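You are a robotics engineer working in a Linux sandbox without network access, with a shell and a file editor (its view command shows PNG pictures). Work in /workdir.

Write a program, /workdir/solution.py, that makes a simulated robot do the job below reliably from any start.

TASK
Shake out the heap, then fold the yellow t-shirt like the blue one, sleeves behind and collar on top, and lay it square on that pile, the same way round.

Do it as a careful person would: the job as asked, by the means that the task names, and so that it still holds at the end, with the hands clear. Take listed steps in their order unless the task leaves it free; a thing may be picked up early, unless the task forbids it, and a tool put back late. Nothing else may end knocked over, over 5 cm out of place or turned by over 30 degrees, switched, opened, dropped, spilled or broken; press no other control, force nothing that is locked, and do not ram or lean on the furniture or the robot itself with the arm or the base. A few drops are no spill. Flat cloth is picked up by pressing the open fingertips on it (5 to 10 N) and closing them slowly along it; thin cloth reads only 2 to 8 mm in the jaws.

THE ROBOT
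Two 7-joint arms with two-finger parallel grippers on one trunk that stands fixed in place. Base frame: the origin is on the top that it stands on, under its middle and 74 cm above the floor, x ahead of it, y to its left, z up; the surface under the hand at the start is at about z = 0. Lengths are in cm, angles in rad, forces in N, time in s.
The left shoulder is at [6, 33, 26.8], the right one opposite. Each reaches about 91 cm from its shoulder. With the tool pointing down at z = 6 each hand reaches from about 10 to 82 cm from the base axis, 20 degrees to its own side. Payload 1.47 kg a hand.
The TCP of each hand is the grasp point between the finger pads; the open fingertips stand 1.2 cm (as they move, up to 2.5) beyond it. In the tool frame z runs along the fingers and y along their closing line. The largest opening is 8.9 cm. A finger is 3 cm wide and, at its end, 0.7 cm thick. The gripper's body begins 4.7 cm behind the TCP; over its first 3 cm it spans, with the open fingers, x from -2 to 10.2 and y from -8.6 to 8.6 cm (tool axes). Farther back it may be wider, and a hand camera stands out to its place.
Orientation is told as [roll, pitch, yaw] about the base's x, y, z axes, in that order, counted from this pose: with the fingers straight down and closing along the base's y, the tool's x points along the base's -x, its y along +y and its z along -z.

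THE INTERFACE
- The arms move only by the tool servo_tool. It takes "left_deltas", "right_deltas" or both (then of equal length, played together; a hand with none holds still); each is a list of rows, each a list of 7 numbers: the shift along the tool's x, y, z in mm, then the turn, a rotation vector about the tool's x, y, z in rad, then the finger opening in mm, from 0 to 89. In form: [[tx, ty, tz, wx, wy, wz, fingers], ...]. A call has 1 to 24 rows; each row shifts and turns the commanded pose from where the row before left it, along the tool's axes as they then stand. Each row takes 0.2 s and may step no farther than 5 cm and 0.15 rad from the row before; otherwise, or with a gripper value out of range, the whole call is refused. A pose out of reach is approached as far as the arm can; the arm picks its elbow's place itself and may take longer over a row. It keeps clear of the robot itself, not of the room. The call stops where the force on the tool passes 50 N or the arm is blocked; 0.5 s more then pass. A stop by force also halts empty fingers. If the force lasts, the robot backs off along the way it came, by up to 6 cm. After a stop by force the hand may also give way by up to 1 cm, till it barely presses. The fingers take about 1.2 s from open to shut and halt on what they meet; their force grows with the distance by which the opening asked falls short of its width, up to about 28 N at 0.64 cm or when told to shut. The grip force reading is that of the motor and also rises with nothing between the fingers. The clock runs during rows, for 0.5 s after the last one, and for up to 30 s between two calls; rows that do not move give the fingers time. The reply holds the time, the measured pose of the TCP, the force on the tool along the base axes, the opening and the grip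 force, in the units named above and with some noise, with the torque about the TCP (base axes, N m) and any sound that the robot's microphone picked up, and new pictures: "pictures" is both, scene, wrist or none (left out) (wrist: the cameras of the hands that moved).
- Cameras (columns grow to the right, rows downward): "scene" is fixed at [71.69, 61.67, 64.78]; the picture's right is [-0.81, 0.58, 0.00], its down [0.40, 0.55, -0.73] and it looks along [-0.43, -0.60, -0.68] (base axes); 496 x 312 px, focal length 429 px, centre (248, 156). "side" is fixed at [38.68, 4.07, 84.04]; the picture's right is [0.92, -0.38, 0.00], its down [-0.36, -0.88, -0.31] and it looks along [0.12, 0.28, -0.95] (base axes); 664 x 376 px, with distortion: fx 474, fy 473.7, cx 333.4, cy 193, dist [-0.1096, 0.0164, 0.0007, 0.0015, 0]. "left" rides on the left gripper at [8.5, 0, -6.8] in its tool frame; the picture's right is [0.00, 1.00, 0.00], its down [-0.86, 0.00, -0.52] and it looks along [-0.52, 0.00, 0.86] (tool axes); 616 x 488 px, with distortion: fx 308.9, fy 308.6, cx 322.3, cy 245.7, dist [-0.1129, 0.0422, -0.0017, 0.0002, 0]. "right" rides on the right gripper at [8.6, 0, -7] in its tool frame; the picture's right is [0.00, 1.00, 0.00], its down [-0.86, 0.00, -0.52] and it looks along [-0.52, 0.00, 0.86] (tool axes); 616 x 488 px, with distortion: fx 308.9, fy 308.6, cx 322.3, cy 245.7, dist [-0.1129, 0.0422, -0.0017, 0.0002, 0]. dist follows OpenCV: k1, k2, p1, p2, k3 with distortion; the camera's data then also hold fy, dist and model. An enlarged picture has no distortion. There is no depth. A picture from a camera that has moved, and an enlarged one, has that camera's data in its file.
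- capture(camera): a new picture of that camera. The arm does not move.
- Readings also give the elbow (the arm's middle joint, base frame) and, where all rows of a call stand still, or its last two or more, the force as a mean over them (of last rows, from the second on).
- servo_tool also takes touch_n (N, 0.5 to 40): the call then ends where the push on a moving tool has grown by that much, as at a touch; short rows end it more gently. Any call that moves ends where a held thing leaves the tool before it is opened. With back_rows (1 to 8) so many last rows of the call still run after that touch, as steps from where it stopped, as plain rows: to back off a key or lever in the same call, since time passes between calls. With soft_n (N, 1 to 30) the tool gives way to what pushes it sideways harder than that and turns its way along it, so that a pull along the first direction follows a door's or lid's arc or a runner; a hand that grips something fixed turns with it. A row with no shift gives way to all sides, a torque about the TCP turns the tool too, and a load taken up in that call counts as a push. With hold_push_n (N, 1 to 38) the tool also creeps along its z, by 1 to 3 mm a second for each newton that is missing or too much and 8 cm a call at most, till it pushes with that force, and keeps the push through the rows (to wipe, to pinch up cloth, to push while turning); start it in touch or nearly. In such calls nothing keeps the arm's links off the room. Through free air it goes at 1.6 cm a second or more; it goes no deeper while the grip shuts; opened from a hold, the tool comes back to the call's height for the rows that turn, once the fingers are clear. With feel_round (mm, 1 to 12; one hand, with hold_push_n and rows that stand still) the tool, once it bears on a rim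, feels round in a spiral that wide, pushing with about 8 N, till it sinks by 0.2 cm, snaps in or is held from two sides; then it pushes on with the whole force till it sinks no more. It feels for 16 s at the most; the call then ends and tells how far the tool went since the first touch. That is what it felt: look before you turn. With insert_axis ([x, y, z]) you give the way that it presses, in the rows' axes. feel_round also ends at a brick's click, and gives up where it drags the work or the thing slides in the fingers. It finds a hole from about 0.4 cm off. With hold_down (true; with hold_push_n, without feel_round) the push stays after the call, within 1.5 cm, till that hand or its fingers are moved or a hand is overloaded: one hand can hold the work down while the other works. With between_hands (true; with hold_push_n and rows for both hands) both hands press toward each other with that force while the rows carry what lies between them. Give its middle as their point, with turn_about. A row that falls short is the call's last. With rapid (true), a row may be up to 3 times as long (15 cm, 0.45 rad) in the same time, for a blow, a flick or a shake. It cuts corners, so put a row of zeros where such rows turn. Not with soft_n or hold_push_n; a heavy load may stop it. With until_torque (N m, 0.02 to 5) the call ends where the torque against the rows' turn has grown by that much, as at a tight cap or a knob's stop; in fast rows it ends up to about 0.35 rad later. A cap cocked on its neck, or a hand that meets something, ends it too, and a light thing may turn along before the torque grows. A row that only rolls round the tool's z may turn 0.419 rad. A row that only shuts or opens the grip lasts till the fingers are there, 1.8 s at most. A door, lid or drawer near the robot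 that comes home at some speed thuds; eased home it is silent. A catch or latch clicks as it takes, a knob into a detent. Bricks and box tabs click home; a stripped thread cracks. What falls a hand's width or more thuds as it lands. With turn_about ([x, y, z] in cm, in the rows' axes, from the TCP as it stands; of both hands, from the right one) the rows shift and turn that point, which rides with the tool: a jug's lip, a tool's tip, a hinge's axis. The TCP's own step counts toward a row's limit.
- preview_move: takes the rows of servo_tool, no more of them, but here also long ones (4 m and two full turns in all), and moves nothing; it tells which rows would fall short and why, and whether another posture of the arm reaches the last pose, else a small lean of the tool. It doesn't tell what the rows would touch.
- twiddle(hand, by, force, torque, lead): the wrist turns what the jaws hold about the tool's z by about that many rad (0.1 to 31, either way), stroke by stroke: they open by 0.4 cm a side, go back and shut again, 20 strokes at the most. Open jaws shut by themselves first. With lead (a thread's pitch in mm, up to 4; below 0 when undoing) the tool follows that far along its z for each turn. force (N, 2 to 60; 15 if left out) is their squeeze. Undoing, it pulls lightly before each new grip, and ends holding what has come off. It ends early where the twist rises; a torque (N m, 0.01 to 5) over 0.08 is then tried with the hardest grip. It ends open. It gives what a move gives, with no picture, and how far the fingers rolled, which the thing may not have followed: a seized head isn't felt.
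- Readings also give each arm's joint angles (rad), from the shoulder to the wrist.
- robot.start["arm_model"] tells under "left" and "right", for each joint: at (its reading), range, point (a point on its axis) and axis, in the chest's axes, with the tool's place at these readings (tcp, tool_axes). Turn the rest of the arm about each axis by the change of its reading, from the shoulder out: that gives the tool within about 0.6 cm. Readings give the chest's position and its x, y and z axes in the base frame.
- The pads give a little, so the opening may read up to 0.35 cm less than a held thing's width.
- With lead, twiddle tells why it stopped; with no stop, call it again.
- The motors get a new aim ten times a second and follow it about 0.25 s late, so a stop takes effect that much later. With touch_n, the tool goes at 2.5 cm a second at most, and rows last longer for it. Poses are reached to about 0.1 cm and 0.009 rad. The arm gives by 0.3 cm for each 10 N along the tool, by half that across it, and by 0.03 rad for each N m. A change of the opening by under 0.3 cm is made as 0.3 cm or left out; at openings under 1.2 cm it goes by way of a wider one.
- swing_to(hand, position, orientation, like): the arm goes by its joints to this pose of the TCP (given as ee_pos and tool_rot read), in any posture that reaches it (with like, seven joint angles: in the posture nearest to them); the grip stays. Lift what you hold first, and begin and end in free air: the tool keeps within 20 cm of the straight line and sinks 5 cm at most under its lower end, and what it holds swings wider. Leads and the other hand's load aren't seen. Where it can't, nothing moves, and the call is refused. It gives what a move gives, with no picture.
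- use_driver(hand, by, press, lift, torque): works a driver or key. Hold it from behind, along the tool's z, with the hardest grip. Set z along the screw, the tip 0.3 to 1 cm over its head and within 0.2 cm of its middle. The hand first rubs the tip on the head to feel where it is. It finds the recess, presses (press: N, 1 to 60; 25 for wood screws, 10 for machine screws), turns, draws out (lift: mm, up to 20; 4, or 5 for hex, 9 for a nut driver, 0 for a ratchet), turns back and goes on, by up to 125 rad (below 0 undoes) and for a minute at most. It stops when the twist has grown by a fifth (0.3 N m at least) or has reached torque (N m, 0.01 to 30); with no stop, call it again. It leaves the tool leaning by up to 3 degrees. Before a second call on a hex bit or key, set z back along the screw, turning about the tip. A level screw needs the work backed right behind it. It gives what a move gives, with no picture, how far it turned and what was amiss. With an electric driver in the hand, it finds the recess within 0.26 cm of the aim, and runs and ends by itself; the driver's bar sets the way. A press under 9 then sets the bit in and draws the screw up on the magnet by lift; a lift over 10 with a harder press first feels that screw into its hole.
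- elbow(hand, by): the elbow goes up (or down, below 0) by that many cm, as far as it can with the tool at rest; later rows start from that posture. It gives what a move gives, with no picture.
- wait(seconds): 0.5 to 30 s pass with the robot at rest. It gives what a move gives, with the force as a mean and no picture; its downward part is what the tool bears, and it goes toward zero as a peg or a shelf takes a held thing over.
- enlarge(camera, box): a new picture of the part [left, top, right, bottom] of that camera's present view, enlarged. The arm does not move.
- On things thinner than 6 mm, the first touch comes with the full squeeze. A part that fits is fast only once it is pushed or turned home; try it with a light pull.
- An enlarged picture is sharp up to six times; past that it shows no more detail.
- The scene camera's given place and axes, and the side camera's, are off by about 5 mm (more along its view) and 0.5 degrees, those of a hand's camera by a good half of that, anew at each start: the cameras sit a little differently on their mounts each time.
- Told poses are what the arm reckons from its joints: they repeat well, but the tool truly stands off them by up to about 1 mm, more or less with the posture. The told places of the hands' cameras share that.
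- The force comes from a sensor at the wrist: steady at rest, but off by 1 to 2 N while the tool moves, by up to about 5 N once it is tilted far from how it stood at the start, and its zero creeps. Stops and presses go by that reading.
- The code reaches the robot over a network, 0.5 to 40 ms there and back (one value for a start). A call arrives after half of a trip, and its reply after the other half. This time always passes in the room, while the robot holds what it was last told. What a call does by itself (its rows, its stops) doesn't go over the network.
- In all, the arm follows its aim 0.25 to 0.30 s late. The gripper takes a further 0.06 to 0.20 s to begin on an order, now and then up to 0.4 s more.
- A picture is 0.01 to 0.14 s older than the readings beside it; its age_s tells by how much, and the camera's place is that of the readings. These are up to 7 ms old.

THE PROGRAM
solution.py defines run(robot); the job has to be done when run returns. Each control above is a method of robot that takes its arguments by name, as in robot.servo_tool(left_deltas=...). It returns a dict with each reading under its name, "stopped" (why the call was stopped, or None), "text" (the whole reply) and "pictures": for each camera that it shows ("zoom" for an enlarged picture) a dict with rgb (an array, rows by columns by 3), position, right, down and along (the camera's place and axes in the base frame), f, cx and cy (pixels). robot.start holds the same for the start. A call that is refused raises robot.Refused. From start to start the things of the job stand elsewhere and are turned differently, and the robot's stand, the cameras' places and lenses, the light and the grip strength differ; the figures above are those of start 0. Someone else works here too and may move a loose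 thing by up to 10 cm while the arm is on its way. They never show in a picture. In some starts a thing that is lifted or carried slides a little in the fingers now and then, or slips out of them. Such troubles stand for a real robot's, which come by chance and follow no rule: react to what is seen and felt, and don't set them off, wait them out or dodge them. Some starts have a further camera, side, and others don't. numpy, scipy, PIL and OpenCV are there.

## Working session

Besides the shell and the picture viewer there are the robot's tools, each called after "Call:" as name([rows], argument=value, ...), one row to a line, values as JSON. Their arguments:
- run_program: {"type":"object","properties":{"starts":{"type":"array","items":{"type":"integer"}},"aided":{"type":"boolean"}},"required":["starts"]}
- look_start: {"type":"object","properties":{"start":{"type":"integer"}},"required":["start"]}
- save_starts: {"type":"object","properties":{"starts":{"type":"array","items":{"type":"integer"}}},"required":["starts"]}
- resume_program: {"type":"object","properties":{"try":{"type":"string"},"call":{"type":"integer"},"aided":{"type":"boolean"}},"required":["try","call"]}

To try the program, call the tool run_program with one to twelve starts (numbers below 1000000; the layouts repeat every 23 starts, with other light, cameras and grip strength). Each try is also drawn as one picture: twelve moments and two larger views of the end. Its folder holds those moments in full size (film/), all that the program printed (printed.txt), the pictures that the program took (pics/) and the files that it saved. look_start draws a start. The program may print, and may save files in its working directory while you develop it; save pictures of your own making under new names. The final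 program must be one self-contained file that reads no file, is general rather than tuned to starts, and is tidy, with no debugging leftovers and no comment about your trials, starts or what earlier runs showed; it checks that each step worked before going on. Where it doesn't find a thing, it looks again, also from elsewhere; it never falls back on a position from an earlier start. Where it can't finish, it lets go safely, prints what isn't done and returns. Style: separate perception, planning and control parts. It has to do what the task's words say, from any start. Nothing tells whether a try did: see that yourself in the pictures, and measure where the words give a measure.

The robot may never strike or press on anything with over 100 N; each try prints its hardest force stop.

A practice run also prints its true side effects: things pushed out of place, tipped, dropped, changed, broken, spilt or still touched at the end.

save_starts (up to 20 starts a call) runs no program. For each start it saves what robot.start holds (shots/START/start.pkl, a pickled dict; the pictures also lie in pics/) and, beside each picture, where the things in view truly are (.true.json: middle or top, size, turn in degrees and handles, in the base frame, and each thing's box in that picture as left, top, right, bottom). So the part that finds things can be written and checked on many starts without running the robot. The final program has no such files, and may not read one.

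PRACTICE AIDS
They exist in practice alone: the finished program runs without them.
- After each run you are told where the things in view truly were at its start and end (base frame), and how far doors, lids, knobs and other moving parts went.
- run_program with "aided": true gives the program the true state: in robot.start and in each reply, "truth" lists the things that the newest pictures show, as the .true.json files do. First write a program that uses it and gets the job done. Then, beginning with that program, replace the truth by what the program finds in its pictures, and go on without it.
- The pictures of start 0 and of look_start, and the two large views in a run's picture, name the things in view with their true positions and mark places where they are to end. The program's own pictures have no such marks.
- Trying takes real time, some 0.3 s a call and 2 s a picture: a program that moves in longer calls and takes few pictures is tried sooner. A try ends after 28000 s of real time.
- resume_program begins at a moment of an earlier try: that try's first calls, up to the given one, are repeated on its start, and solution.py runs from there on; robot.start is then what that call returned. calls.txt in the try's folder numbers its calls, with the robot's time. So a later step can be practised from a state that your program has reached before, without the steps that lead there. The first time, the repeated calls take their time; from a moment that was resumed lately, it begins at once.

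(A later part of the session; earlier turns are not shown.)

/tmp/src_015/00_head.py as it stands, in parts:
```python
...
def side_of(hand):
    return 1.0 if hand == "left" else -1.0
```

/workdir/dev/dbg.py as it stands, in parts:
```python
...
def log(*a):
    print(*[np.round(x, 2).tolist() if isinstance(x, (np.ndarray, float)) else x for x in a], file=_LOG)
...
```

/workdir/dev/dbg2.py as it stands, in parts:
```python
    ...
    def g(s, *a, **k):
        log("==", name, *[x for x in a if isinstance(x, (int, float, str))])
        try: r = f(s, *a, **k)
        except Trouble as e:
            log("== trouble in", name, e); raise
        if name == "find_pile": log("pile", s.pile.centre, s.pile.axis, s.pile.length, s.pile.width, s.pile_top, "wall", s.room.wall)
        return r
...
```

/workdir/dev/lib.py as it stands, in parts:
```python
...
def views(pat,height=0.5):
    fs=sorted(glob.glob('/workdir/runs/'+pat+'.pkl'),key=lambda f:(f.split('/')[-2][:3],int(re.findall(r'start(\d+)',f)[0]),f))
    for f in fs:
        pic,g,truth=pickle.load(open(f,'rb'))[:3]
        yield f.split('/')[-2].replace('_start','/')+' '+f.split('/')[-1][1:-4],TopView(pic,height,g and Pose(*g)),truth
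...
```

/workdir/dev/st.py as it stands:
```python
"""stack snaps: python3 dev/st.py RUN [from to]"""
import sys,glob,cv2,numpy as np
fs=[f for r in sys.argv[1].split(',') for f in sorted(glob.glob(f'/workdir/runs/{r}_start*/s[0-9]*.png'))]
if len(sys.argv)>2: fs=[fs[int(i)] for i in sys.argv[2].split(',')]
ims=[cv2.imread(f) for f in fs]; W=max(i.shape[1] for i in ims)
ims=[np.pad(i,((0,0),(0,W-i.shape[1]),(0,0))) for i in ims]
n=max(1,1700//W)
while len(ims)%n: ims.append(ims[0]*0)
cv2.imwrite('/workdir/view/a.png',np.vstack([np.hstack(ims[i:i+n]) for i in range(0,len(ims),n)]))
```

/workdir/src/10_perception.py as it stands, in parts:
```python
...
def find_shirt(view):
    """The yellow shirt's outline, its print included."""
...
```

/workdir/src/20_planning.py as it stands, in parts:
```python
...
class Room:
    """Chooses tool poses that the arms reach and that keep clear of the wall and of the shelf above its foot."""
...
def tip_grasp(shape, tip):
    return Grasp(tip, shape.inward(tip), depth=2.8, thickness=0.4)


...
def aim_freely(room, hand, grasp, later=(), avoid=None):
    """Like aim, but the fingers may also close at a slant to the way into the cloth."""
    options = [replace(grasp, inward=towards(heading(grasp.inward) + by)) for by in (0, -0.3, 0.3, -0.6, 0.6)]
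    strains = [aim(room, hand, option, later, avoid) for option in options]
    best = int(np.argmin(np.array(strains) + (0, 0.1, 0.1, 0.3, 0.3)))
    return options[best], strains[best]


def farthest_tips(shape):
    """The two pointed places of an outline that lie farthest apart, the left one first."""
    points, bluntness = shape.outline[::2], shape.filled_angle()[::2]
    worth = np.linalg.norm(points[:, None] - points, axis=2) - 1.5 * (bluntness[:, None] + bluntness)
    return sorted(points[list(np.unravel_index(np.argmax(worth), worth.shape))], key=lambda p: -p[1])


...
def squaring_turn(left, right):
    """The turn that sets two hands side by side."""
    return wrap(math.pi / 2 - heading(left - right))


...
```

Call:
resume_program(try="016_start35", call=125, aided=true)

```text
start 35: the program ran to its end; ended at 349 s after 14 calls; force stops 0; side effects: none; picture: runs/021_start35/film.png
truly, at the start (base frame, cm): yellow t-shirt middle [63.8, 24.7, 3.2], its own corners (two of the hem, then the upper outer ends) [[55.9, 23.9, 0.1], [63.1, 25.0, 0.1], [69.1, 15.1, 0.1], [57.9, 32.2, 0.1]], the middle of its top edge [72.2, 22.8, 0.5], 21% lying open
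truly, at the end (base frame, cm): yellow t-shirt middle [30.2, -45.3, 5.5], its own corners (two of the hem, then the upper outer ends) [[41.9, -43.6, 5.6], [40.7, -46.7, 5.3], [30.7, -39.2, 5.7], [28.3, -44.9, 4.9]], the middle of its top edge [40.6, -45.4, 5.7], 25% lying open; folded blue t-shirt middle [32.1, -45.0, 3.1], turned -88.0 degrees; folded green t-shirt middle [32.6, -44.8, 1.0], turned -88.0 degrees; checked napkin middle [59.8, -45.4, 2.2], its own corners [[68.6, -39.7, 0.1], [62.5, -50.5, 0.1], [61.9, -53.0, 0.1], [49.1, -33.5, 0.1]], 26% lying open
legs=[(0.5,0.3,30),(0.7,2.0,40),(0.7,8,50)]
```

Call:
resume_program(try="016_start35", call=125, aided=true)

```text
start 35: the program ran to its end; ended at 350 s after 14 calls; force stops 0; side effects: none; picture: runs/022_start35/film.png
truly, at the start (base frame, cm): yellow t-shirt middle [63.8, 24.7, 3.2], its own corners (two of the hem, then the upper outer ends) [[55.9, 23.9, 0.1], [63.1, 25.0, 0.1], [69.1, 15.1, 0.1], [57.9, 32.2, 0.1]], the middle of its top edge [72.2, 22.8, 0.5], 21% lying open
truly, at the end (base frame, cm): yellow t-shirt middle [30.2, -45.4, 5.5], its own corners (two of the hem, then the upper outer ends) [[41.9, -43.5, 5.6], [40.8, -46.5, 5.3], [30.7, -39.3, 5.7], [28.4, -44.9, 5.0]], the middle of its top edge [40.6, -45.4, 5.8], 25% lying open; folded blue t-shirt middle [32.1, -45.0, 3.1], turned -88.0 degrees; folded green t-shirt middle [32.6, -44.8, 1.0], turned -88.0 degrees; checked napkin middle [59.8, -45.4, 2.2], its own corners [[68.6, -39.7, 0.1], [62.5, -50.5, 0.1], [61.9, -53.0, 0.1], [49.1, -33.5, 0.1]], 26% lying open
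legs=[(1.2,0.8,42),(1.5,2.5,50),(1.5,8,50)]
```

```bash
cd /workdir; python3 dev/st.py 019,020; cp view/a.png view/b.png; python3 dev/st.py 021,022; for r in 019 020 021 022; do grep -v "pic \|elbow\|!" runs/${r}_start*/log.txt | cut -c1-230; done
```

```text
== variant t=0.75, most=0.3
#1 servo 9  t=189.2 w=9 l p 57.1,6.5,3.0 F -0.3,0.4,0.4 w 5.95 g 0 q 0.1,0.7,0.3,1.8,0.2,0.7,-1.3 | r p 57.4,-7.0,2.7 F -0.3,-0.1,2.9 w 6.39 g 1 q 0.4,0.7,0.0,1.7,0.1,0.9,1.9 
#2 servo 7 {'hold_push_n': 7.0} t=191.7 w=32 l p 54.5,6.3,3.0 F -0.5,0.1,3.6 w 0.84 g 27 q 0.1,0.7,0.4,1.7,0.2,0.9,-1.3 | r p 54.5,-6.9,3.3 F -2.8,0.3,9.0 w 0.87 g 27 q 0.4,0.7,0.1,1.6,0.1,1.1,1.9 
== snap shut [[56.4, 0.6, 1.6], [55.1, -3.4, 2.2], [49.5, 3.7, 1.2], [47.7, -0.7, 0.7]] [56.0, -1.9, 2.8] None 5.1
#7 servo 5  t=194.2 w=63 l p 50.1,6.7,11.2 F -0.1,-0.4,-0.4 w 0.81 g 26 q 0.0,0.2,0.4,2.2,0.3,0.6,-1.3 | r p 49.9,-7.1,10.5 F 0.3,1.2,0.2 w 0.78 g 26 q 0.5,0.3,0.0,2.1,0.0,0.8,2.1 
== snap lifted [[52.0, 0.6, 10.1], [50.8, -3.5, 9.3], [48.1, 4.1, 4.9], [47.6, -0.3, 2.3]] [51.4, -1.8, 10.3] None 13.1
== variant t=0.75, most=0.13
#1 servo 9  t=189.2 w=11 l p 57.2,6.5,3.0 F 0.0,0.5,0.2 w 5.95 g 0 q 0.1,0.7,0.3,1.8,0.2,0.7,-1.3 | r p 57.3,-7.0,2.7 F -0.1,-0.3,3.3 w 6.39 g 1 q 0.4,0.7,0.0,1.7,0.1,0.9,2.0 
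#2 servo 7 {'hold_push_n': 7.0} t=191.7 w=38 l p 54.2,6.2,3.0 F -0.1,0.1,5.4 w 0.84 g 24 q 0.1,0.6,0.4,1.9,0.2,0.7,-1.3 | r p 54.3,-6.9,3.3 F -0.9,0.0,9.0 w 0.81 g 22 q 0.4,0.6,0.0,1.8,0.1,0.8,2.0 
== snap shut [[56.7, 1.0, 1.5], [55.6, -3.7, 1.7], [49.8, 3.8, 1.2], [47.9, -0.6, 0.7]] [55.8, -2.2, 2.6] None 5.2
#7 servo 4  t=193.5 w=64 l p 49.9,6.7,11.0 F -0.2,0.2,-0.6 w 0.81 g 23 q 0.0,0.2,0.4,2.2,0.3,0.6,-1.3 | r p 49.7,-7.1,10.6 F 0.1,0.7,0.3 w 0.78 g 20 q 0.5,0.3,0.0,2.1,0.1,0.8,2.1 
== snap lifted [[52.3, 0.9, 9.5], [50.9, -3.9, 9.1], [47.8, 4.3, 5.1], [47.5, 0.1, 2.1]] [51.4, -2.2, 10.3] None 13.0
== variant legs=[(0.5,0.3,30),(0.7,2.0,40),(0.7,8,50)]
#1 servo 14  t=338.8 w=54 l p 38.6,-37.4,8.6 F -0.1,-0.1,0.1 w 0.52 g 25 q 0.9,1.0,0.4,1.2,-0.1,0.6,-0.5 | r p 38.2,-50.6,8.5 F -2.1,0.7,2.8 w 0.57 g 17 q 0.1,-0.1,-0.5,2.7,-0.7,0.6,1.7 
#2 servo 1  t=339.9 w=65 l p 38.6,-37.3,8.5 F 0.1,0.1,-0.1 w 1.72 g 0 q 0.9,1.0,0.4,1.2,-0.1,0.6,-0.5 | r p 38.2,-50.6,8.4 F -1.0,0.2,0.7 w 1.72 g 0 q 0.1,-0.1,-0.5,2.7,-0.7,0.6,1.7 
#3 servo 3  t=341.1 w=75 l p 39.3,-37.3,10.6 F 0.2,1.2,0.0 w 4.03 g 0 q 0.9,1.0,0.4,1.1,-0.1,0.6,-0.5 | r p 38.9,-50.6,10.5 F -1.4,-0.6,0.6 w 4.03 g 0 q 0.1,-0.2,-0.5,2.6,-0.6,0.6,1.6 
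== snap mid [[41.9, -43.6, 5.6], [40.7, -46.7, 5.3], [30.7, -39.2, 5.7], [28.3, -44.9, 4.9]] [40.6, -45.4, 5.7] None 8.1
#8 servo 2  t=342.2 w=86 l p 39.3,-37.4,16.4 F 0.3,2.8,-0.4 w 5.04 g 0 q 0.9,0.9,0.4,1.1,-0.1,0.7,-0.4 | r p 38.9,-50.6,16.4 F -1.7,-2.1,0.1 w 5.04 g 0 q 0.2,-0.3,-0.5,2.6,-0.6,0.9,1.6 
== snap risen [[41.9, -43.6, 5.6], [40.7, -46.7, 5.3], [30.7, -39.2, 5.7], [28.3, -44.9, 4.9]] [40.6, -45.4, 5.7] None 8.1
#12 servo 22  t=347.4 w=96 l p 31.0,38.1,28.1 F 0.2,0.2,-0.2 w 8.89 g 0 q 0.1,-0.8,-0.2,2.5,-0.2,1.4,-0.0 | r p 28.1,-45.2,29.1 F -0.5,0.5,-0.3 w 8.89 g 0 q 0.4,-1.3,-0.6,2.6,-0.6,1.5,0.1 
== look 1 top 8.1 area 326.12 print 39.76 w 20.42 l 16.27 m 4.89 rise [-0.04, -1.0] hem [31.17, -37.5]
check pile [-0.76, -0.28] -0.05 20.8 16.0 size/out/square/collar/front/place [0.38, 0.14, 0.32, 0.37, 0.5, 0.51] top 8.1
== variant legs=[(1.2,0.8,42),(1.5,2.5,50),(1.5,8,50)]
#1 servo 14  t=338.8 w=50 l p 38.5,-37.4,8.5 F -0.3,-0.2,0.0 w 0.52 g 25 q 0.9,1.0,0.4,1.2,-0.1,0.6,-0.5 | r p 38.2,-50.6,8.4 F -2.3,0.7,2.7 w 0.57 g 17 q 0.1,-0.1,-0.5,2.7,-0.7,0.6,1.7 
#2 servo 1  t=339.9 w=59 l p 38.5,-37.3,8.5 F 0.0,0.1,0.0 w 1.72 g 0 q 0.9,1.0,0.4,1.2,-0.1,0.6,-0.5 | r p 38.2,-50.6,8.4 F -1.1,0.2,0.8 w 1.72 g 0 q 0.1,-0.1,-0.5,2.7,-0.7,0.6,1.7 
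#3 servo 4  t=341.3 w=66 l p 40.1,-37.4,11.0 F -0.2,1.7,0.3 w 5.04 g 0 q 0.8,1.0,0.4,1.1,-0.1,0.6,-0.5 | r p 39.7,-50.5,10.9 F -0.7,-1.1,0.5 w 5.04 g 0 q 0.1,-0.2,-0.5,2.6,-0.6,0.7,1.6 
== snap mid [[41.9, -43.5, 5.6], [40.8, -46.5, 5.3], [30.7, -39.3, 5.7], [28.4, -44.9, 5.0]] [40.6, -45.4, 5.8] None 8.1
#8 servo 2  t=342.4 w=71 l p 40.0,-37.4,16.5 F 0.9,2.6,-0.8 w 5.04 g 0 q 0.9,0.9,0.4,1.1,-0.1,0.7,-0.4 | r p 39.6,-50.7,16.3 F -1.8,-2.0,1.1 w 5.04 g 0 q 0.2,-0.3,-0.5,2.6,-0.6,0.9,1.6 
== snap risen [[41.9, -43.5, 5.6], [40.8, -46.5, 5.3], [30.7, -39.3, 5.7], [28.4, -44.9, 5.0]] [40.6, -45.4, 5.8] None 8.1
#12 servo 22  t=348.3 w=80 l p 31.4,38.0,28.5 F 0.1,0.1,-0.3 w 8.89 g 0 q 0.1,-0.8,-0.2,2.5,-0.1,1.4,-0.0 | r p 28.2,-45.0,29.1 F -0.5,0.5,-0.3 w 8.89 g 0 q 0.4,-1.3,-0.6,2.6,-0.6,1.5,0.1 
== look 1 top 8.1 area 324.72 print 38.68 w 20.01 l 16.23 m 5.21 rise [-0.01, 1.0] hem [31.0, -53.6]
check pile [-0.84, -0.24] -0.04 20.69 16.07 size/out/square/collar/front/place [0.35, 0.26, 0.27, 0.5, 0.52, 0.48] top 8.1
```

View /workdir/view/b.png

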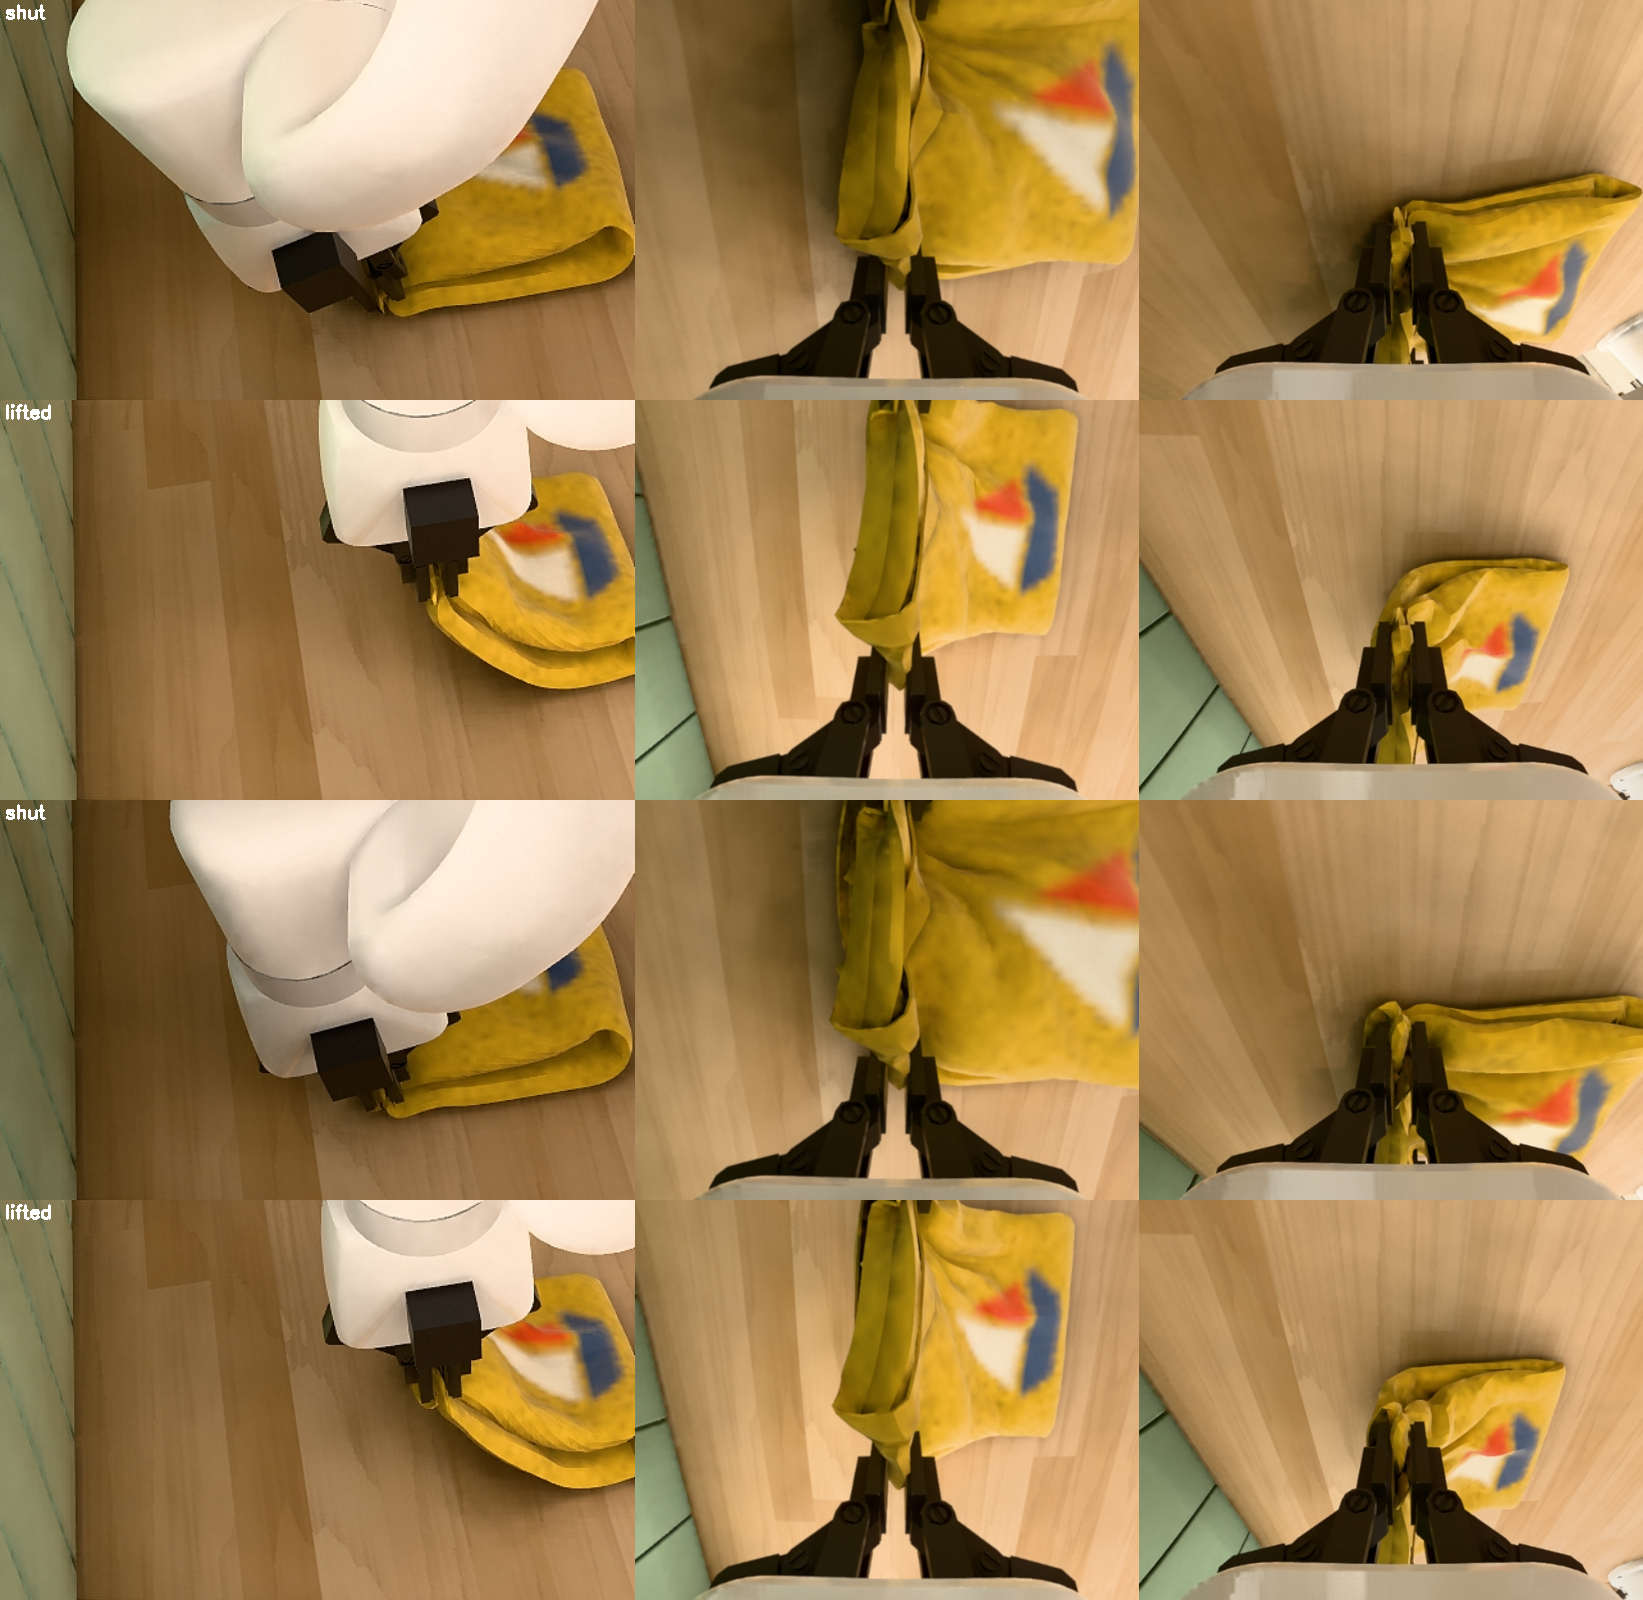

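View /workdir/view/a.png

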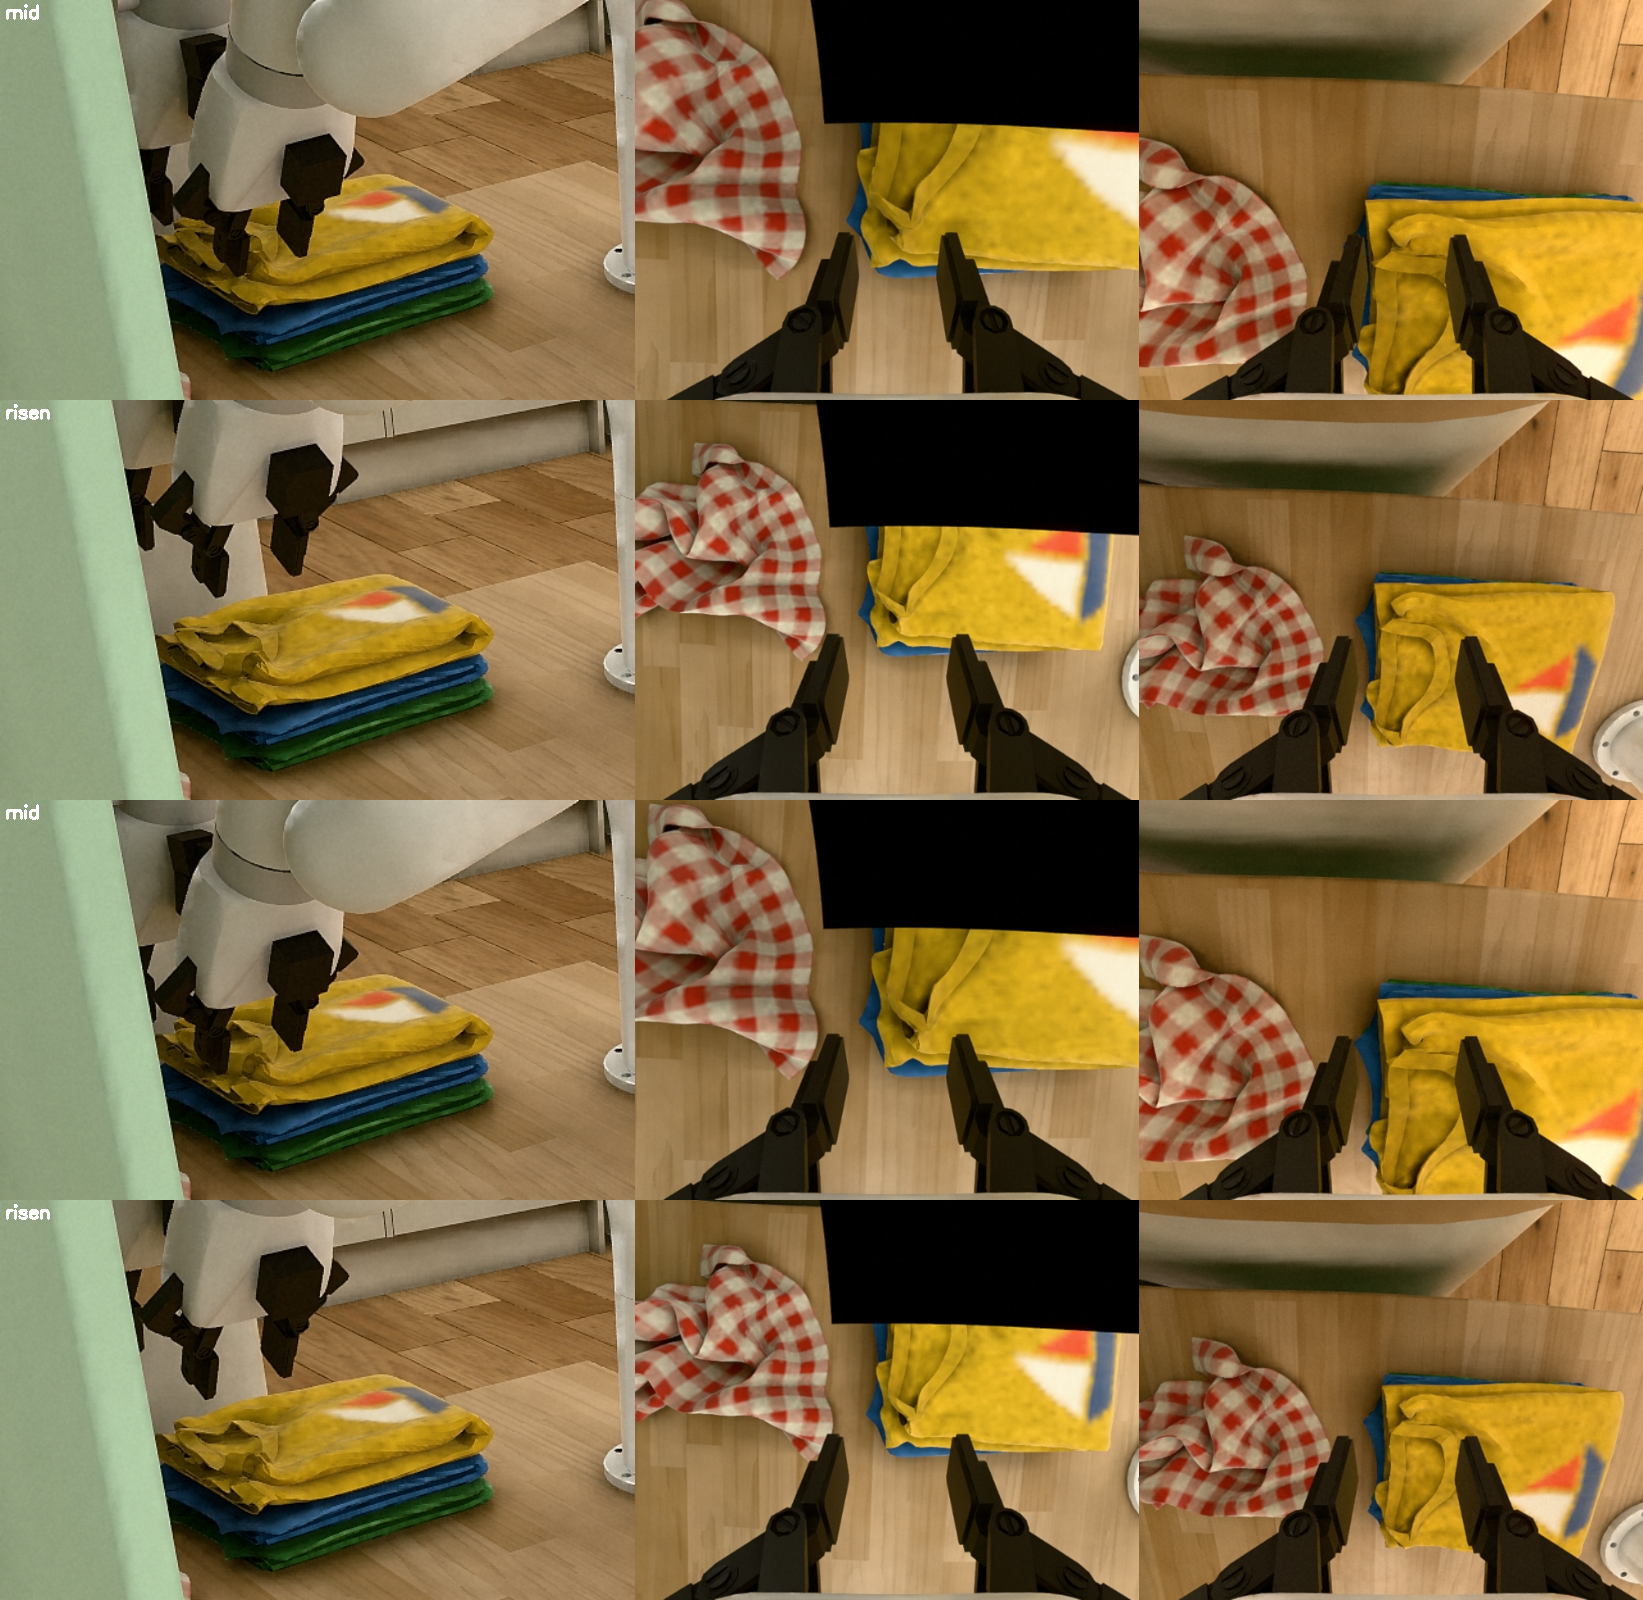

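```bash
cd /workdir && cat > /tmp/heap.py <<'EOF'
import sys; sys.path.insert(0,'/workdir/dev')
from lib import *
ims=[]
for name,v,truth in list(views('015_start*/v01_look',1.0))+list(views('016_start*/v01_look',1.0)):
    run,st=name.split()[0].split('/')
    L=open(f'/workdir/runs/{run}_start{st}/log.txt').read()
    m=re.search(r'pile (\[.*?\]).* wall (\S+)',L); wall=float(m[2]); py=eval(m[1])[1]
    centre=np.array([min(wall,72)-34.5,np.clip(py+43,0,8)])
    room=Room({'left':np.array([6,33,26.8]),'right':np.array([6,-33,26.8])},wall)
    shape=find_shirt(v); tips=farthest_tips(shape)
    left,right=(tip_grasp(shape,t) for t in tips); by=squaring_turn(left.spot,right.spot); out=[]
    for hand,g,r in(('left',left,right),('right',right,left)):
        later=[((x,centre[1]+side_of(hand)*18,z),by) for x,z in((15,35),(55,1))]
        g2,s=aim_freely(room,hand,g,later,r.spot); out+=[g.edge.round(1),round(s,1),round(g2.facing,1)]
    print(name[:6],int(st)%23,wall,round(by,2),*out,'draw' if 'draw_in' in L.split('== look 2')[0] else '')
EOF
python3 /tmp/heap.py; python3 dev/brief.py 016 | cut -c1-220 | grep -v "^    check\|^ *$"
```

```text
015/12 12 75.8 -0.64 [56.  33.7] 0.0 0.5 [68.8 13.5] 0.0 0.0 
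015/13 13 76.6 -0.58 [49.4 34.7] 0.0 0.5 [61.2 13.8] 0.0 0.0 
015/14 14 72.0 -0.16 [57.  47.3] 0.0 0.1 [59.  23.5] 0.0 0.1 
015/15 15 71.2 -0.73 [52.  26.6] 0.0 0.7 [66.8  7.5] 0.0 0.7 
015/16 16 76.6 -0.61 [49.  34.2] 0.0 0.5 [61.  13.9] 0.0 0.1 
015/17 17 76.6 -0.52 [58.4 41.2] 0.0 0.4 [69.2 18.9] 0.0 0.3 
015/18 18 71.4 -0.45 [54.8 36. ] 0.0 0.4 [63.8 13.9] 0.0 -0.1 
015/19 19 76.6 -0.48 [49.8 42.4] 0.0 0.4 [59.4 20. ] 0.0 -0.1 
015/20 20 77.0 -0.43 [48.6 40.5] 0.0 0.4 [57.2 17.8] 0.0 -0.2 
015/21 21 71.2 -0.45 [53.  36.9] 0.0 0.4 [61.8 14.7] 0.0 -0.2 
015/22 22 77.2 -0.47 [60.7 38.1] 0.0 0.4 [70.  15.6] 0.0 0.1 
015/23 0 71.4 -0.44 [49.4 36.7] 0.0 0.4 [58.  14.6] 0.0 -0.1 
016/24 1 72.4 -0.85 [41.8 32.9] 0.0 0.8 [58.6 16. ] 0.0 0.4 
016/25 2 71.6 -0.92 [49.4 24. ] 0.0 0.9 [67.6  8.2] 0.5 0.7 draw
016/26 3 71.2 -0.24 [55.6 31.1] 0.0 0.2 [59.6  7.5] 0.0 -0.4 
016/27 4 76.8 -0.69 [60.2 42.8] 0.0 0.4 [76.2 24.1] 10.0 0.8 draw
016/28 5 76.6 -0.29 [60.6 37.8] 0.0 0.2 [66.  14.3] 0.0 0.1 
016/29 6 71.4 -0.63 [54.8 47. ] 0.0 0.6 [67.2 26.8] 1.3 0.6 draw
016/30 7 71.8 -0.3 [54.2 28.6] 0.0 0.3 [59.6  5.2] 0.0 -0.3 
016/31 8 71.6 -0.76 [50.1 42.8] 0.0 0.7 [65.2 24.1] 0.0 0.4 
016/32 9 71.6 -0.73 [46.6 24.6] 0.0 0.7 [61.4  5.7] 0.0 0.2 
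016/33 10 71.2 -0.56 [52.8 32.2] 0.0 0.5 [64.  11.1] 0.0 0.0 
016/34 11 71.6 -0.35 [45.4 36.6] 0.0 0.3 [52.  13.4] 0.0 -0.2 
016/35 12 76.6 -0.64 [56.4 33.9] 0.0 0.6 [69.4 13.4] 0.0 0.0 
24: v1 tips v2 hem v3 sleeves side 1 v4 side -1 v5 in_half v6 lay v7 
    v8 
    !the folded shirt is not right: something sticks out, its collar is not let_go v9 fetch tail v10 apex tips STOP#117 !stopped in row 22 (left hand): the force on the tool passed its limit  let_go v11 tail v12 apex tai
    v23 
    !the folded shirt is not right: it does not lie square on the pile let_go
25: v1 tips draw_in v2 tips v3 hem v4 turn_round !an arm cannot follow its path let_go v5 tail v6 apex tail v7 apex tips v8 apex tail v9 apex tips v10 apex tips v11 apex tail v12 apex tips let_go
26: v1 tips v2 hem v3 sleeves side 1 v4 side -1 v5 in_half v6 lay v7 
    v8 
    pat v9 
27: v1 tips draw_in v2 tips v3 hem v4 turn_round v5 hem v6 turn_round !an arm cannot follow its path let_go v7 tail v8 apex tips v9 hem v10 turn_round v11 hem v12 hem v13 sleeves side 1 v14 side -1 v15 in_half v16 lay v1
    v18 
    pat v19 
28: v1 tips v2 hem STOP#26 !stopped in row 7 (right hand): the force on the tool passed its limit  let_go set_down v3 hem v4 sleeves side 1 v5 MEET MEET side -1 v6 in_half v7 lay v8 
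    v9 
    pat v10 
29: v1 tips draw_in !the fingers did not take the cloth let_go v2 tips draw_in v3 tips v4 hem v5 turn_round !an arm cannot follow its path let_go v6 tail v7 apex tips v8 hem v9 turn_round v10 hem v11 sleeves side 1 v12 s
    STOP#195 !stopped in row 4 (right hand): the force on the tool passed its limit  let_go set_down
30: v1 tips v2 hem v3 sleeves side 1 v4 side -1 v5 in_half v6 lay v7 
    v8 
    pat v9 
31: v1 tips v2 hem v3 turn_round !an arm cannot follow its path let_go v4 tail v5 hem v6 sleeves side 1 v7 side -1 v8 in_half v9 lay v10 
    !the folded shirt is not right: its front is not on top let_go
32: v1 tips v2 hem v3 sleeves side 1 v4 side -1 v5 in_half v6 lay v7 
    v8 
    pat v9 
33: v1 tips v2 hem v3 sleeves side 1 v4 side -1 v5 in_half v6 lay v7 
    v8 
    pat v9 
34: v1 tips v2 hem v3 sleeves side 1 v4 side -1 v5 in_half v6 lay v7 
    v8 
    pat v9 
35: v1 tips v2 hem v3 turn_round v4 hem v5 turn_round v6 hem v7 sleeves side 1 v8 side -1 v9 in_half v10 lay v11 
    v12 
    !the folded shirt is not right: it does not lie square on the pile let_go
```

```bash
cd /workdir && for s in 25 27 29 31 35; do echo "--- $s"; grep -A7 "== turn_round" runs/016_start$s/log.txt | grep "^#\|trouble" | sed -E 's/ F [^ ]+ w [^ ]+ g [^ ]+//g; s/ t=[^ ]+ w=[^ ]+//' | cut -c1-170 | head -12; done; grep -m1 -B6 -A2 "limit" runs/016_start24/log.txt | cut -c1-260
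```

```text
--- 25
#46 servo 24  l p 59.0,13.8,2.6 q 1.1,0.8,-0.8,1.8,0.8,0.9,1.5 | r p 59.7,-13.0,2.7 q 0.5,0.6,-0.2,1.8,0.1,0.7,-1.3 
#47 servo 7 {'hold_push_n': 7.0} l p 57.0,13.8,2.6 q 1.1,0.8,-0.9,1.9,0.8,0.8,1.5 | r p 57.8,-13.0,2.7 q 0.5,0.6,-0.1,1.9,0.1,0.7,-1.3 
#48 servo 3  l p 57.1,13.8,2.7 q 1.1,0.8,-0.9,1.9,0.8,0.8,1.5 | r p 57.9,-13.0,2.7 q 0.5,0.6,-0.1,1.9,0.1,0.7,-1.3 
#49 servo 24  l p 43.7,1.8,43.3 q 2.7,-0.1,-1.9,1.4,-0.2,1.6,0.8 | r p 18.0,2.0,43.1 q 0.4,-0.4,0.6,1.8,0.2,1.7,1.0 
#50 servo 13  l p 49.0,-7.1,3.1 q 3.1,-1.1,-2.0,1.7,-1.0,1.1,1.3 | r p 23.1,-7.1,3.1 q 0.3,-0.1,0.7,2.8,0.2,0.4,0.9 
--- 27
#45 servo 23  l p 59.8,13.3,2.8 q 0.8,0.7,-0.6,1.8,0.5,0.8,1.6 | r p 59.7,-13.5,2.6 q 0.5,0.6,-0.2,1.8,0.1,0.7,-1.3 
#46 servo 7 {'hold_push_n': 7.0} l p 57.9,13.3,2.7 q 0.9,0.6,-0.6,1.9,0.5,0.7,1.6 | r p 57.7,-13.4,2.7 q 0.5,0.6,-0.2,1.9,0.1,0.7,-1.3 
#47 servo 3  l p 57.9,13.3,2.8 q 0.9,0.6,-0.6,1.9,0.5,0.7,1.6 
#48 servo 24  l p 44.5,1.8,42.5 q 1.2,0.2,-0.7,1.3,0.1,1.7,0.6 | r p 18.8,2.1,42.6 q 0.4,-0.4,0.6,1.8,0.2,1.7,1.0 
#49 servo 13  l p 49.5,-6.8,3.1 q 1.2,0.7,-0.5,1.7,0.5,0.8,0.5 | r p 23.7,-7.0,3.2 q 0.3,-0.1,0.7,2.8,0.1,0.4,0.9 
#68 servo 23  l p 60.3,14.1,2.7 q 1.1,0.9,-0.9,1.7,0.8,0.9,1.4 | r p 59.8,-13.1,2.8 q 0.4,0.6,-0.0,1.8,0.0,0.7,-1.2 
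#69 servo 7 {'hold_push_n': 7.0} l p 58.3,14.1,2.7 q 1.1,0.8,-0.9,1.8,0.8,0.9,1.4 | r p 57.9,-13.0,2.7 q 0.4,0.6,-0.0,1.9,0.0,0.7,-1.2 
#70 servo 24  l p 44.6,2.1,42.6 q 2.8,-0.3,-1.9,1.3,-0.3,1.7,0.9 | r p 18.5,2.2,42.7 q 0.2,-0.5,0.7,1.8,0.3,1.7,0.9 
#71 servo 13  l p 49.7,-6.8,3.1 q 3.1,-1.1,-2.0,1.6,-1.1,1.1,1.3 | r p 23.5,-7.0,3.2 q 0.0,-0.1,1.0,2.8,0.2,0.4,0.8 
#72 servo 1  l p 49.6,-6.9,3.2 q 3.1,-1.1,-2.0,1.6,-1.1,1.1,1.3 | r p 23.4,-7.1,3.2 q 0.0,-0.1,1.0,2.8,0.2,0.4,0.8 
#135 servo 23  l p 59.7,12.7,2.7 q 0.9,0.7,-0.6,1.8,0.5,0.8,1.5 | r p 58.9,-13.3,2.8 q 0.4,0.6,-0.1,1.8,0.1,0.7,-1.2 
#136 servo 7 {'hold_push_n': 7.0} l p 57.8,12.7,2.7 q 0.9,0.7,-0.6,1.9,0.6,0.8,1.5 | r p 57.0,-13.2,2.8 q 0.5,0.5,-0.1,1.9,0.1,0.7,-1.2 
--- 29
#60 servo 23  l p 58.0,16.9,2.6 q 1.0,0.8,-0.8,1.9,0.7,0.8,1.4 | r p 58.3,-9.6,2.7 q 0.6,0.6,-0.2,1.8,0.2,0.7,-1.3 
#61 servo 7 {'hold_push_n': 7.0} l p 56.0,16.8,2.7 q 1.1,0.7,-0.8,2.0,0.7,0.8,1.4 | r p 56.4,-9.6,2.7 q 0.6,0.6,-0.2,1.9,0.2,0.7,-1.3 
#62 servo 3  l p 56.0,16.8,2.8 q 1.1,0.7,-0.8,2.0,0.7,0.8,1.4 | r p 56.5,-9.6,2.8 q 0.6,0.6,-0.2,1.9,0.2,0.7,-1.3 
#63 servo 24  l p 43.6,1.9,42.1 q 2.7,-0.0,-1.9,1.5,-0.1,1.6,0.8 | r p 18.1,2.1,42.0 q 0.5,-0.4,0.6,1.8,0.2,1.7,1.0 
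#64 servo 13  l p 48.6,-6.9,3.1 q 3.1,-1.0,-2.0,1.7,-1.0,1.1,1.3 | r p 23.2,-7.0,3.1 q 0.4,-0.1,0.6,2.8,0.1,0.4,0.9 
#123 servo 24  l p 58.7,17.2,2.7 q 0.6,0.6,-0.3,1.9,0.3,0.7,1.7 | r p 58.5,-8.8,2.6 q 0.5,0.6,-0.1,1.8,0.1,0.7,-1.2 
#124 servo 7 {'hold_push_n': 7.0} l p 56.8,17.1,2.7 q 0.6,0.5,-0.3,2.0,0.3,0.7,1.7 | r p 56.6,-8.8,2.7 q 0.5,0.6,-0.1,1.9,0.0,0.7,-1.2 
#125 servo 3  l p 56.8,17.1,2.7 q 0.6,0.5,-0.3,2.0,0.3,0.7,1.7 | r p 56.5,-8.8,2.8 q 0.5,0.6,-0.1,1.9,0.0,0.7,-1.2 
#126 servo 24  l p 43.4,2.0,41.9 q 0.9,0.1,-0.2,1.4,-0.0,1.6,0.7 | r p 18.2,1.6,42.1 q 0.3,-0.5,0.7,1.8,0.3,1.7,0.9 
#127 servo 13  l p 48.6,-7.0,3.2 q 1.0,0.6,-0.2,1.7,0.2,0.8,0.6 | r p 23.3,-6.9,3.1 q 0.2,-0.1,0.8,2.8,0.2,0.4,0.9 
--- 31
#39 servo 23  l p 59.3,16.8,2.8 q 1.1,0.8,-0.9,1.8,0.8,0.9,1.4 | r p 59.1,-9.8,2.8 q 0.7,0.7,-0.3,1.8,0.3,0.8,-1.3 
#40 servo 7 {'hold_push_n': 7.0} l p 57.4,16.8,2.7 q 1.1,0.8,-0.9,1.9,0.8,0.9,1.4 | r p 57.3,-9.7,2.8 q 0.7,0.6,-0.3,1.9,0.2,0.7,-1.3 
#41 servo 3  r p 57.3,-9.7,2.8 q 0.7,0.6,-0.3,1.9,0.2,0.7,-1.3 
#42 servo 24  l p 43.6,1.7,43.6 q 2.7,-0.1,-1.8,1.4,-0.2,1.6,0.8 | r p 18.4,1.8,43.6 q 0.6,-0.3,0.4,1.7,0.2,1.7,1.1 
#43 servo 13  l p 48.7,-7.0,3.0 q 3.1,-1.1,-2.0,1.7,-1.0,1.1,1.3 | r p 23.3,-7.0,3.2 q 0.6,-0.1,0.5,2.8,0.1,0.4,0.9 
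--- 35
#37 servo 23  l p 59.1,12.7,2.6 q 0.7,0.6,-0.4,1.8,0.3,0.8,1.7 | r p 59.0,-14.0,2.6 q 0.5,0.6,-0.1,1.8,0.1,0.7,-1.3 
#38 servo 7 {'hold_push_n': 7.0} l p 57.1,12.6,2.7 q 0.7,0.6,-0.4,1.9,0.3,0.7,1.7 | r p 57.1,-13.9,2.7 q 0.5,0.5,-0.1,1.9,0.1,0.7,-1.3 
#39 servo 3  l p 57.1,12.6,2.8 q 0.7,0.6,-0.4,1.9,0.3,0.7,1.7 | r p 57.0,-14.0,2.8 q 0.5,0.5,-0.1,1.9,0.1,0.7,-1.3 
#40 servo 24  l p 44.4,1.9,42.1 q 1.0,0.1,-0.4,1.3,0.1,1.7,0.6 | r p 18.6,1.7,42.4 q 0.3,-0.4,0.6,1.8,0.3,1.7,1.0 
#41 servo 13  l p 49.5,-6.9,3.1 q 1.0,0.7,-0.3,1.7,0.3,0.8,0.6 | r p 23.8,-6.9,3.1 q 0.3,-0.1,0.8,2.8,0.1,0.4,0.9 
#59 servo 23  l p 59.5,13.3,2.7 q 0.7,0.6,-0.4,1.8,0.3,0.8,1.7 | r p 59.1,-13.2,2.7 q 0.5,0.6,-0.1,1.8,0.1,0.7,-1.3 
#60 servo 7 {'hold_push_n': 7.0} l p 57.6,13.2,2.7 q 0.7,0.6,-0.4,1.9,0.3,0.7,1.7 | r p 57.2,-13.2,2.7 q 0.5,0.6,-0.1,1.9,0.1,0.7,-1.3 
#61 servo 3  l p 57.6,13.1,2.8 q 0.7,0.6,-0.4,1.9,0.3,0.7,1.7 | r p 57.2,-13.2,2.8 q 0.5,0.5,-0.1,1.9,0.1,0.7,-1.3 
#62 servo 24  l p 44.4,1.9,42.1 q 1.0,0.1,-0.4,1.3,0.1,1.7,0.6 | r p 18.4,2.1,42.3 q 0.4,-0.4,0.6,1.8,0.2,1.7,1.0 
#63 servo 13  l p 49.5,-7.2,3.2 q 1.0,0.7,-0.3,1.7,0.3,0.8,0.6 | r p 23.5,-7.2,3.1 q 0.3,-0.1,0.7,2.8,0.2,0.4,0.9 
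#116 pic left [[56.5, -20.9, 0.5], [36.4, -11.9, 0.2], [37.7, 17.7, 0.2], [57.8, 10.5, 1.6]] [61.6, 22.1, 0.8] 0.63
== look 10 top 3.5 area 934.8 print 0.0 w 25.7 l 42.04 m 6.16 rise [0.36, 0.93] hem [44.54, -16.9]
== spread_by_apex
== spread_by_tips
== pinch left [61.0, 22.93] [-0.42, -0.91] facing -0.43
== pinch right [33.12, -9.2] [0.97, 0.26] facing 1.83
#117 servo 24  t=295.4 w=2242 l p 61.1,22.5,7.6 F -0.3,0.3,0.4 w 4.84 g 0 q 0.4,0.5,-0.2,1.9,0.2,0.8,-0.3 | r p 33.6,-9.1,7.4 F -0.1,0.6,-1.0 w 4.84 g 0 q 0.0,-0.1,0.7,2.6,0.1,0.6,-1.2 STOP stopped in row 22 (left hand): the force on the tool passed its limit 
     ! stops so far: 1, the hardest at 50 N
== trouble in spread_by_tips stopped in row 22 (left hand): the force on the tool passed its limit at 50 N (the readings are from after the stop); the commanded pose is now the measured one
```

```bash
cd /workdir && for s in 25 27 29; do echo "--- $s"; awk '/== spread /{exit} /pic left|== pinch|== draw|^pile/{print}' runs/016_start$s/log.txt | cut -c1-150; done; python3 dev/zoom.py 400 22 016/25/1 016/25/2 016/27/1 016/27/2 016/29/1 016/29/2 016/29/3 016/31/10
```

```text
--- 25
#4 pic left [[51.5, 14.8, 0.1], [58.1, 17.9, 0.1], [66.7, 10.0, 0.1], [51.2, 23.3, 0.1]] [67.6, 18.3, 0.5] 0.21
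pile [28.36, -48.78] [1.0, 0.02] 21.02 17.37 4.23 wall 71.6
#14 pic left [[51.5, 14.8, 0.1], [58.1, 17.9, 0.1], [66.7, 10.0, 0.1], [51.2, 23.3, 0.1]] [67.6, 18.3, 0.5] 0.21
== draw_in
== pinch left [49.4, 23.99] [0.77, -0.63] facing 0.89
#22 pic left [[48.4, 7.1, 0.2], [48.4, 13.9, 0.2], [60.3, 16.9, 0.1], [35.2, 12.7, 0.1]] [52.5, 21.9, 0.6] 0.24
== pinch left [61.12, 17.0] [-1.0, -0.04] facing -1.53
== pinch right [33.8, 7.4] [0.8, 0.6] facing -0.93
--- 27
#4 pic left [[57.8, 32.7, 0.1], [65.1, 32.6, 0.1], [69.4, 21.8, 0.1], [61.2, 40.5, 0.1]] [73.7, 28.9, 0.5] 0.21
pile [32.51, -45.46] [1.0, 0.09] 20.77 17.15 4.33 wall 76.8
#11 pic left [[57.8, 32.7, 0.1], [65.1, 32.6, 0.1], [69.4, 21.8, 0.1], [61.2, 40.5, 0.1]] [73.7, 28.9, 0.5] 0.21
#13 pic left [[57.8, 32.7, 0.1], [65.1, 32.6, 0.1], [69.4, 21.8, 0.1], [61.2, 40.5, 0.1]] [73.7, 28.9, 0.5] 0.21
== draw_in
== pinch left [60.2, 42.79] [0.42, -0.91] facing 0.43
#21 pic left [[57.4, 17.3, 0.2], [54.0, 23.0, 0.1], [61.1, 32.0, 0.2], [38.9, 13.9, 0.1]] [50.7, 30.5, 0.4] 0.27
== pinch left [61.53, 33.19] [-0.69, -0.72] facing -0.77
== pinch right [37.06, 13.0] [0.99, 0.14] facing 1.71
--- 29
#4 pic left [[53.9, 37.4, 0.1], [61.1, 38.4, 0.1], [67.1, 28.4, 0.1], [56.0, 45.6, 0.1]] [70.2, 36.2, 0.5] 0.2
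pile [26.08, -39.65] [1.0, -0.03] 20.45 16.87 4.18 wall 71.4
#12 pic left [[53.9, 37.4, 0.1], [61.1, 38.4, 0.1], [67.1, 28.4, 0.1], [56.0, 45.6, 0.1]] [70.2, 36.2, 0.5] 0.2
== draw_in
== pinch left [67.2, 26.82] [-0.57, 0.82] facing 3.75
#24 pic left [[53.9, 37.4, 0.1], [61.1, 38.4, 0.1], [67.5, 28.7, 0.1], [56.0, 45.6, 0.1]] [70.2, 36.2, 0.5] 0.2
#27 pic left [[53.9, 37.4, 0.1], [61.1, 38.4, 0.1], [67.5, 28.7, 0.1], [56.0, 45.6, 0.1]] [70.2, 36.2, 0.5] 0.2
== draw_in
== pinch left [51.87, 43.2] [0.97, -0.24] facing 1.33
#35 pic left [[50.8, 17.7, 0.2], [47.3, 23.4, 0.2], [55.3, 32.0, 0.1], [34.9, 16.1, 0.1]] [46.3, 31.8, 0.6] 0.24
== pinch left [55.39, 32.54] [-0.78, -0.63] facing -0.89
== pinch right [36.2, 10.48] [0.35, 0.94] facing -0.36
```

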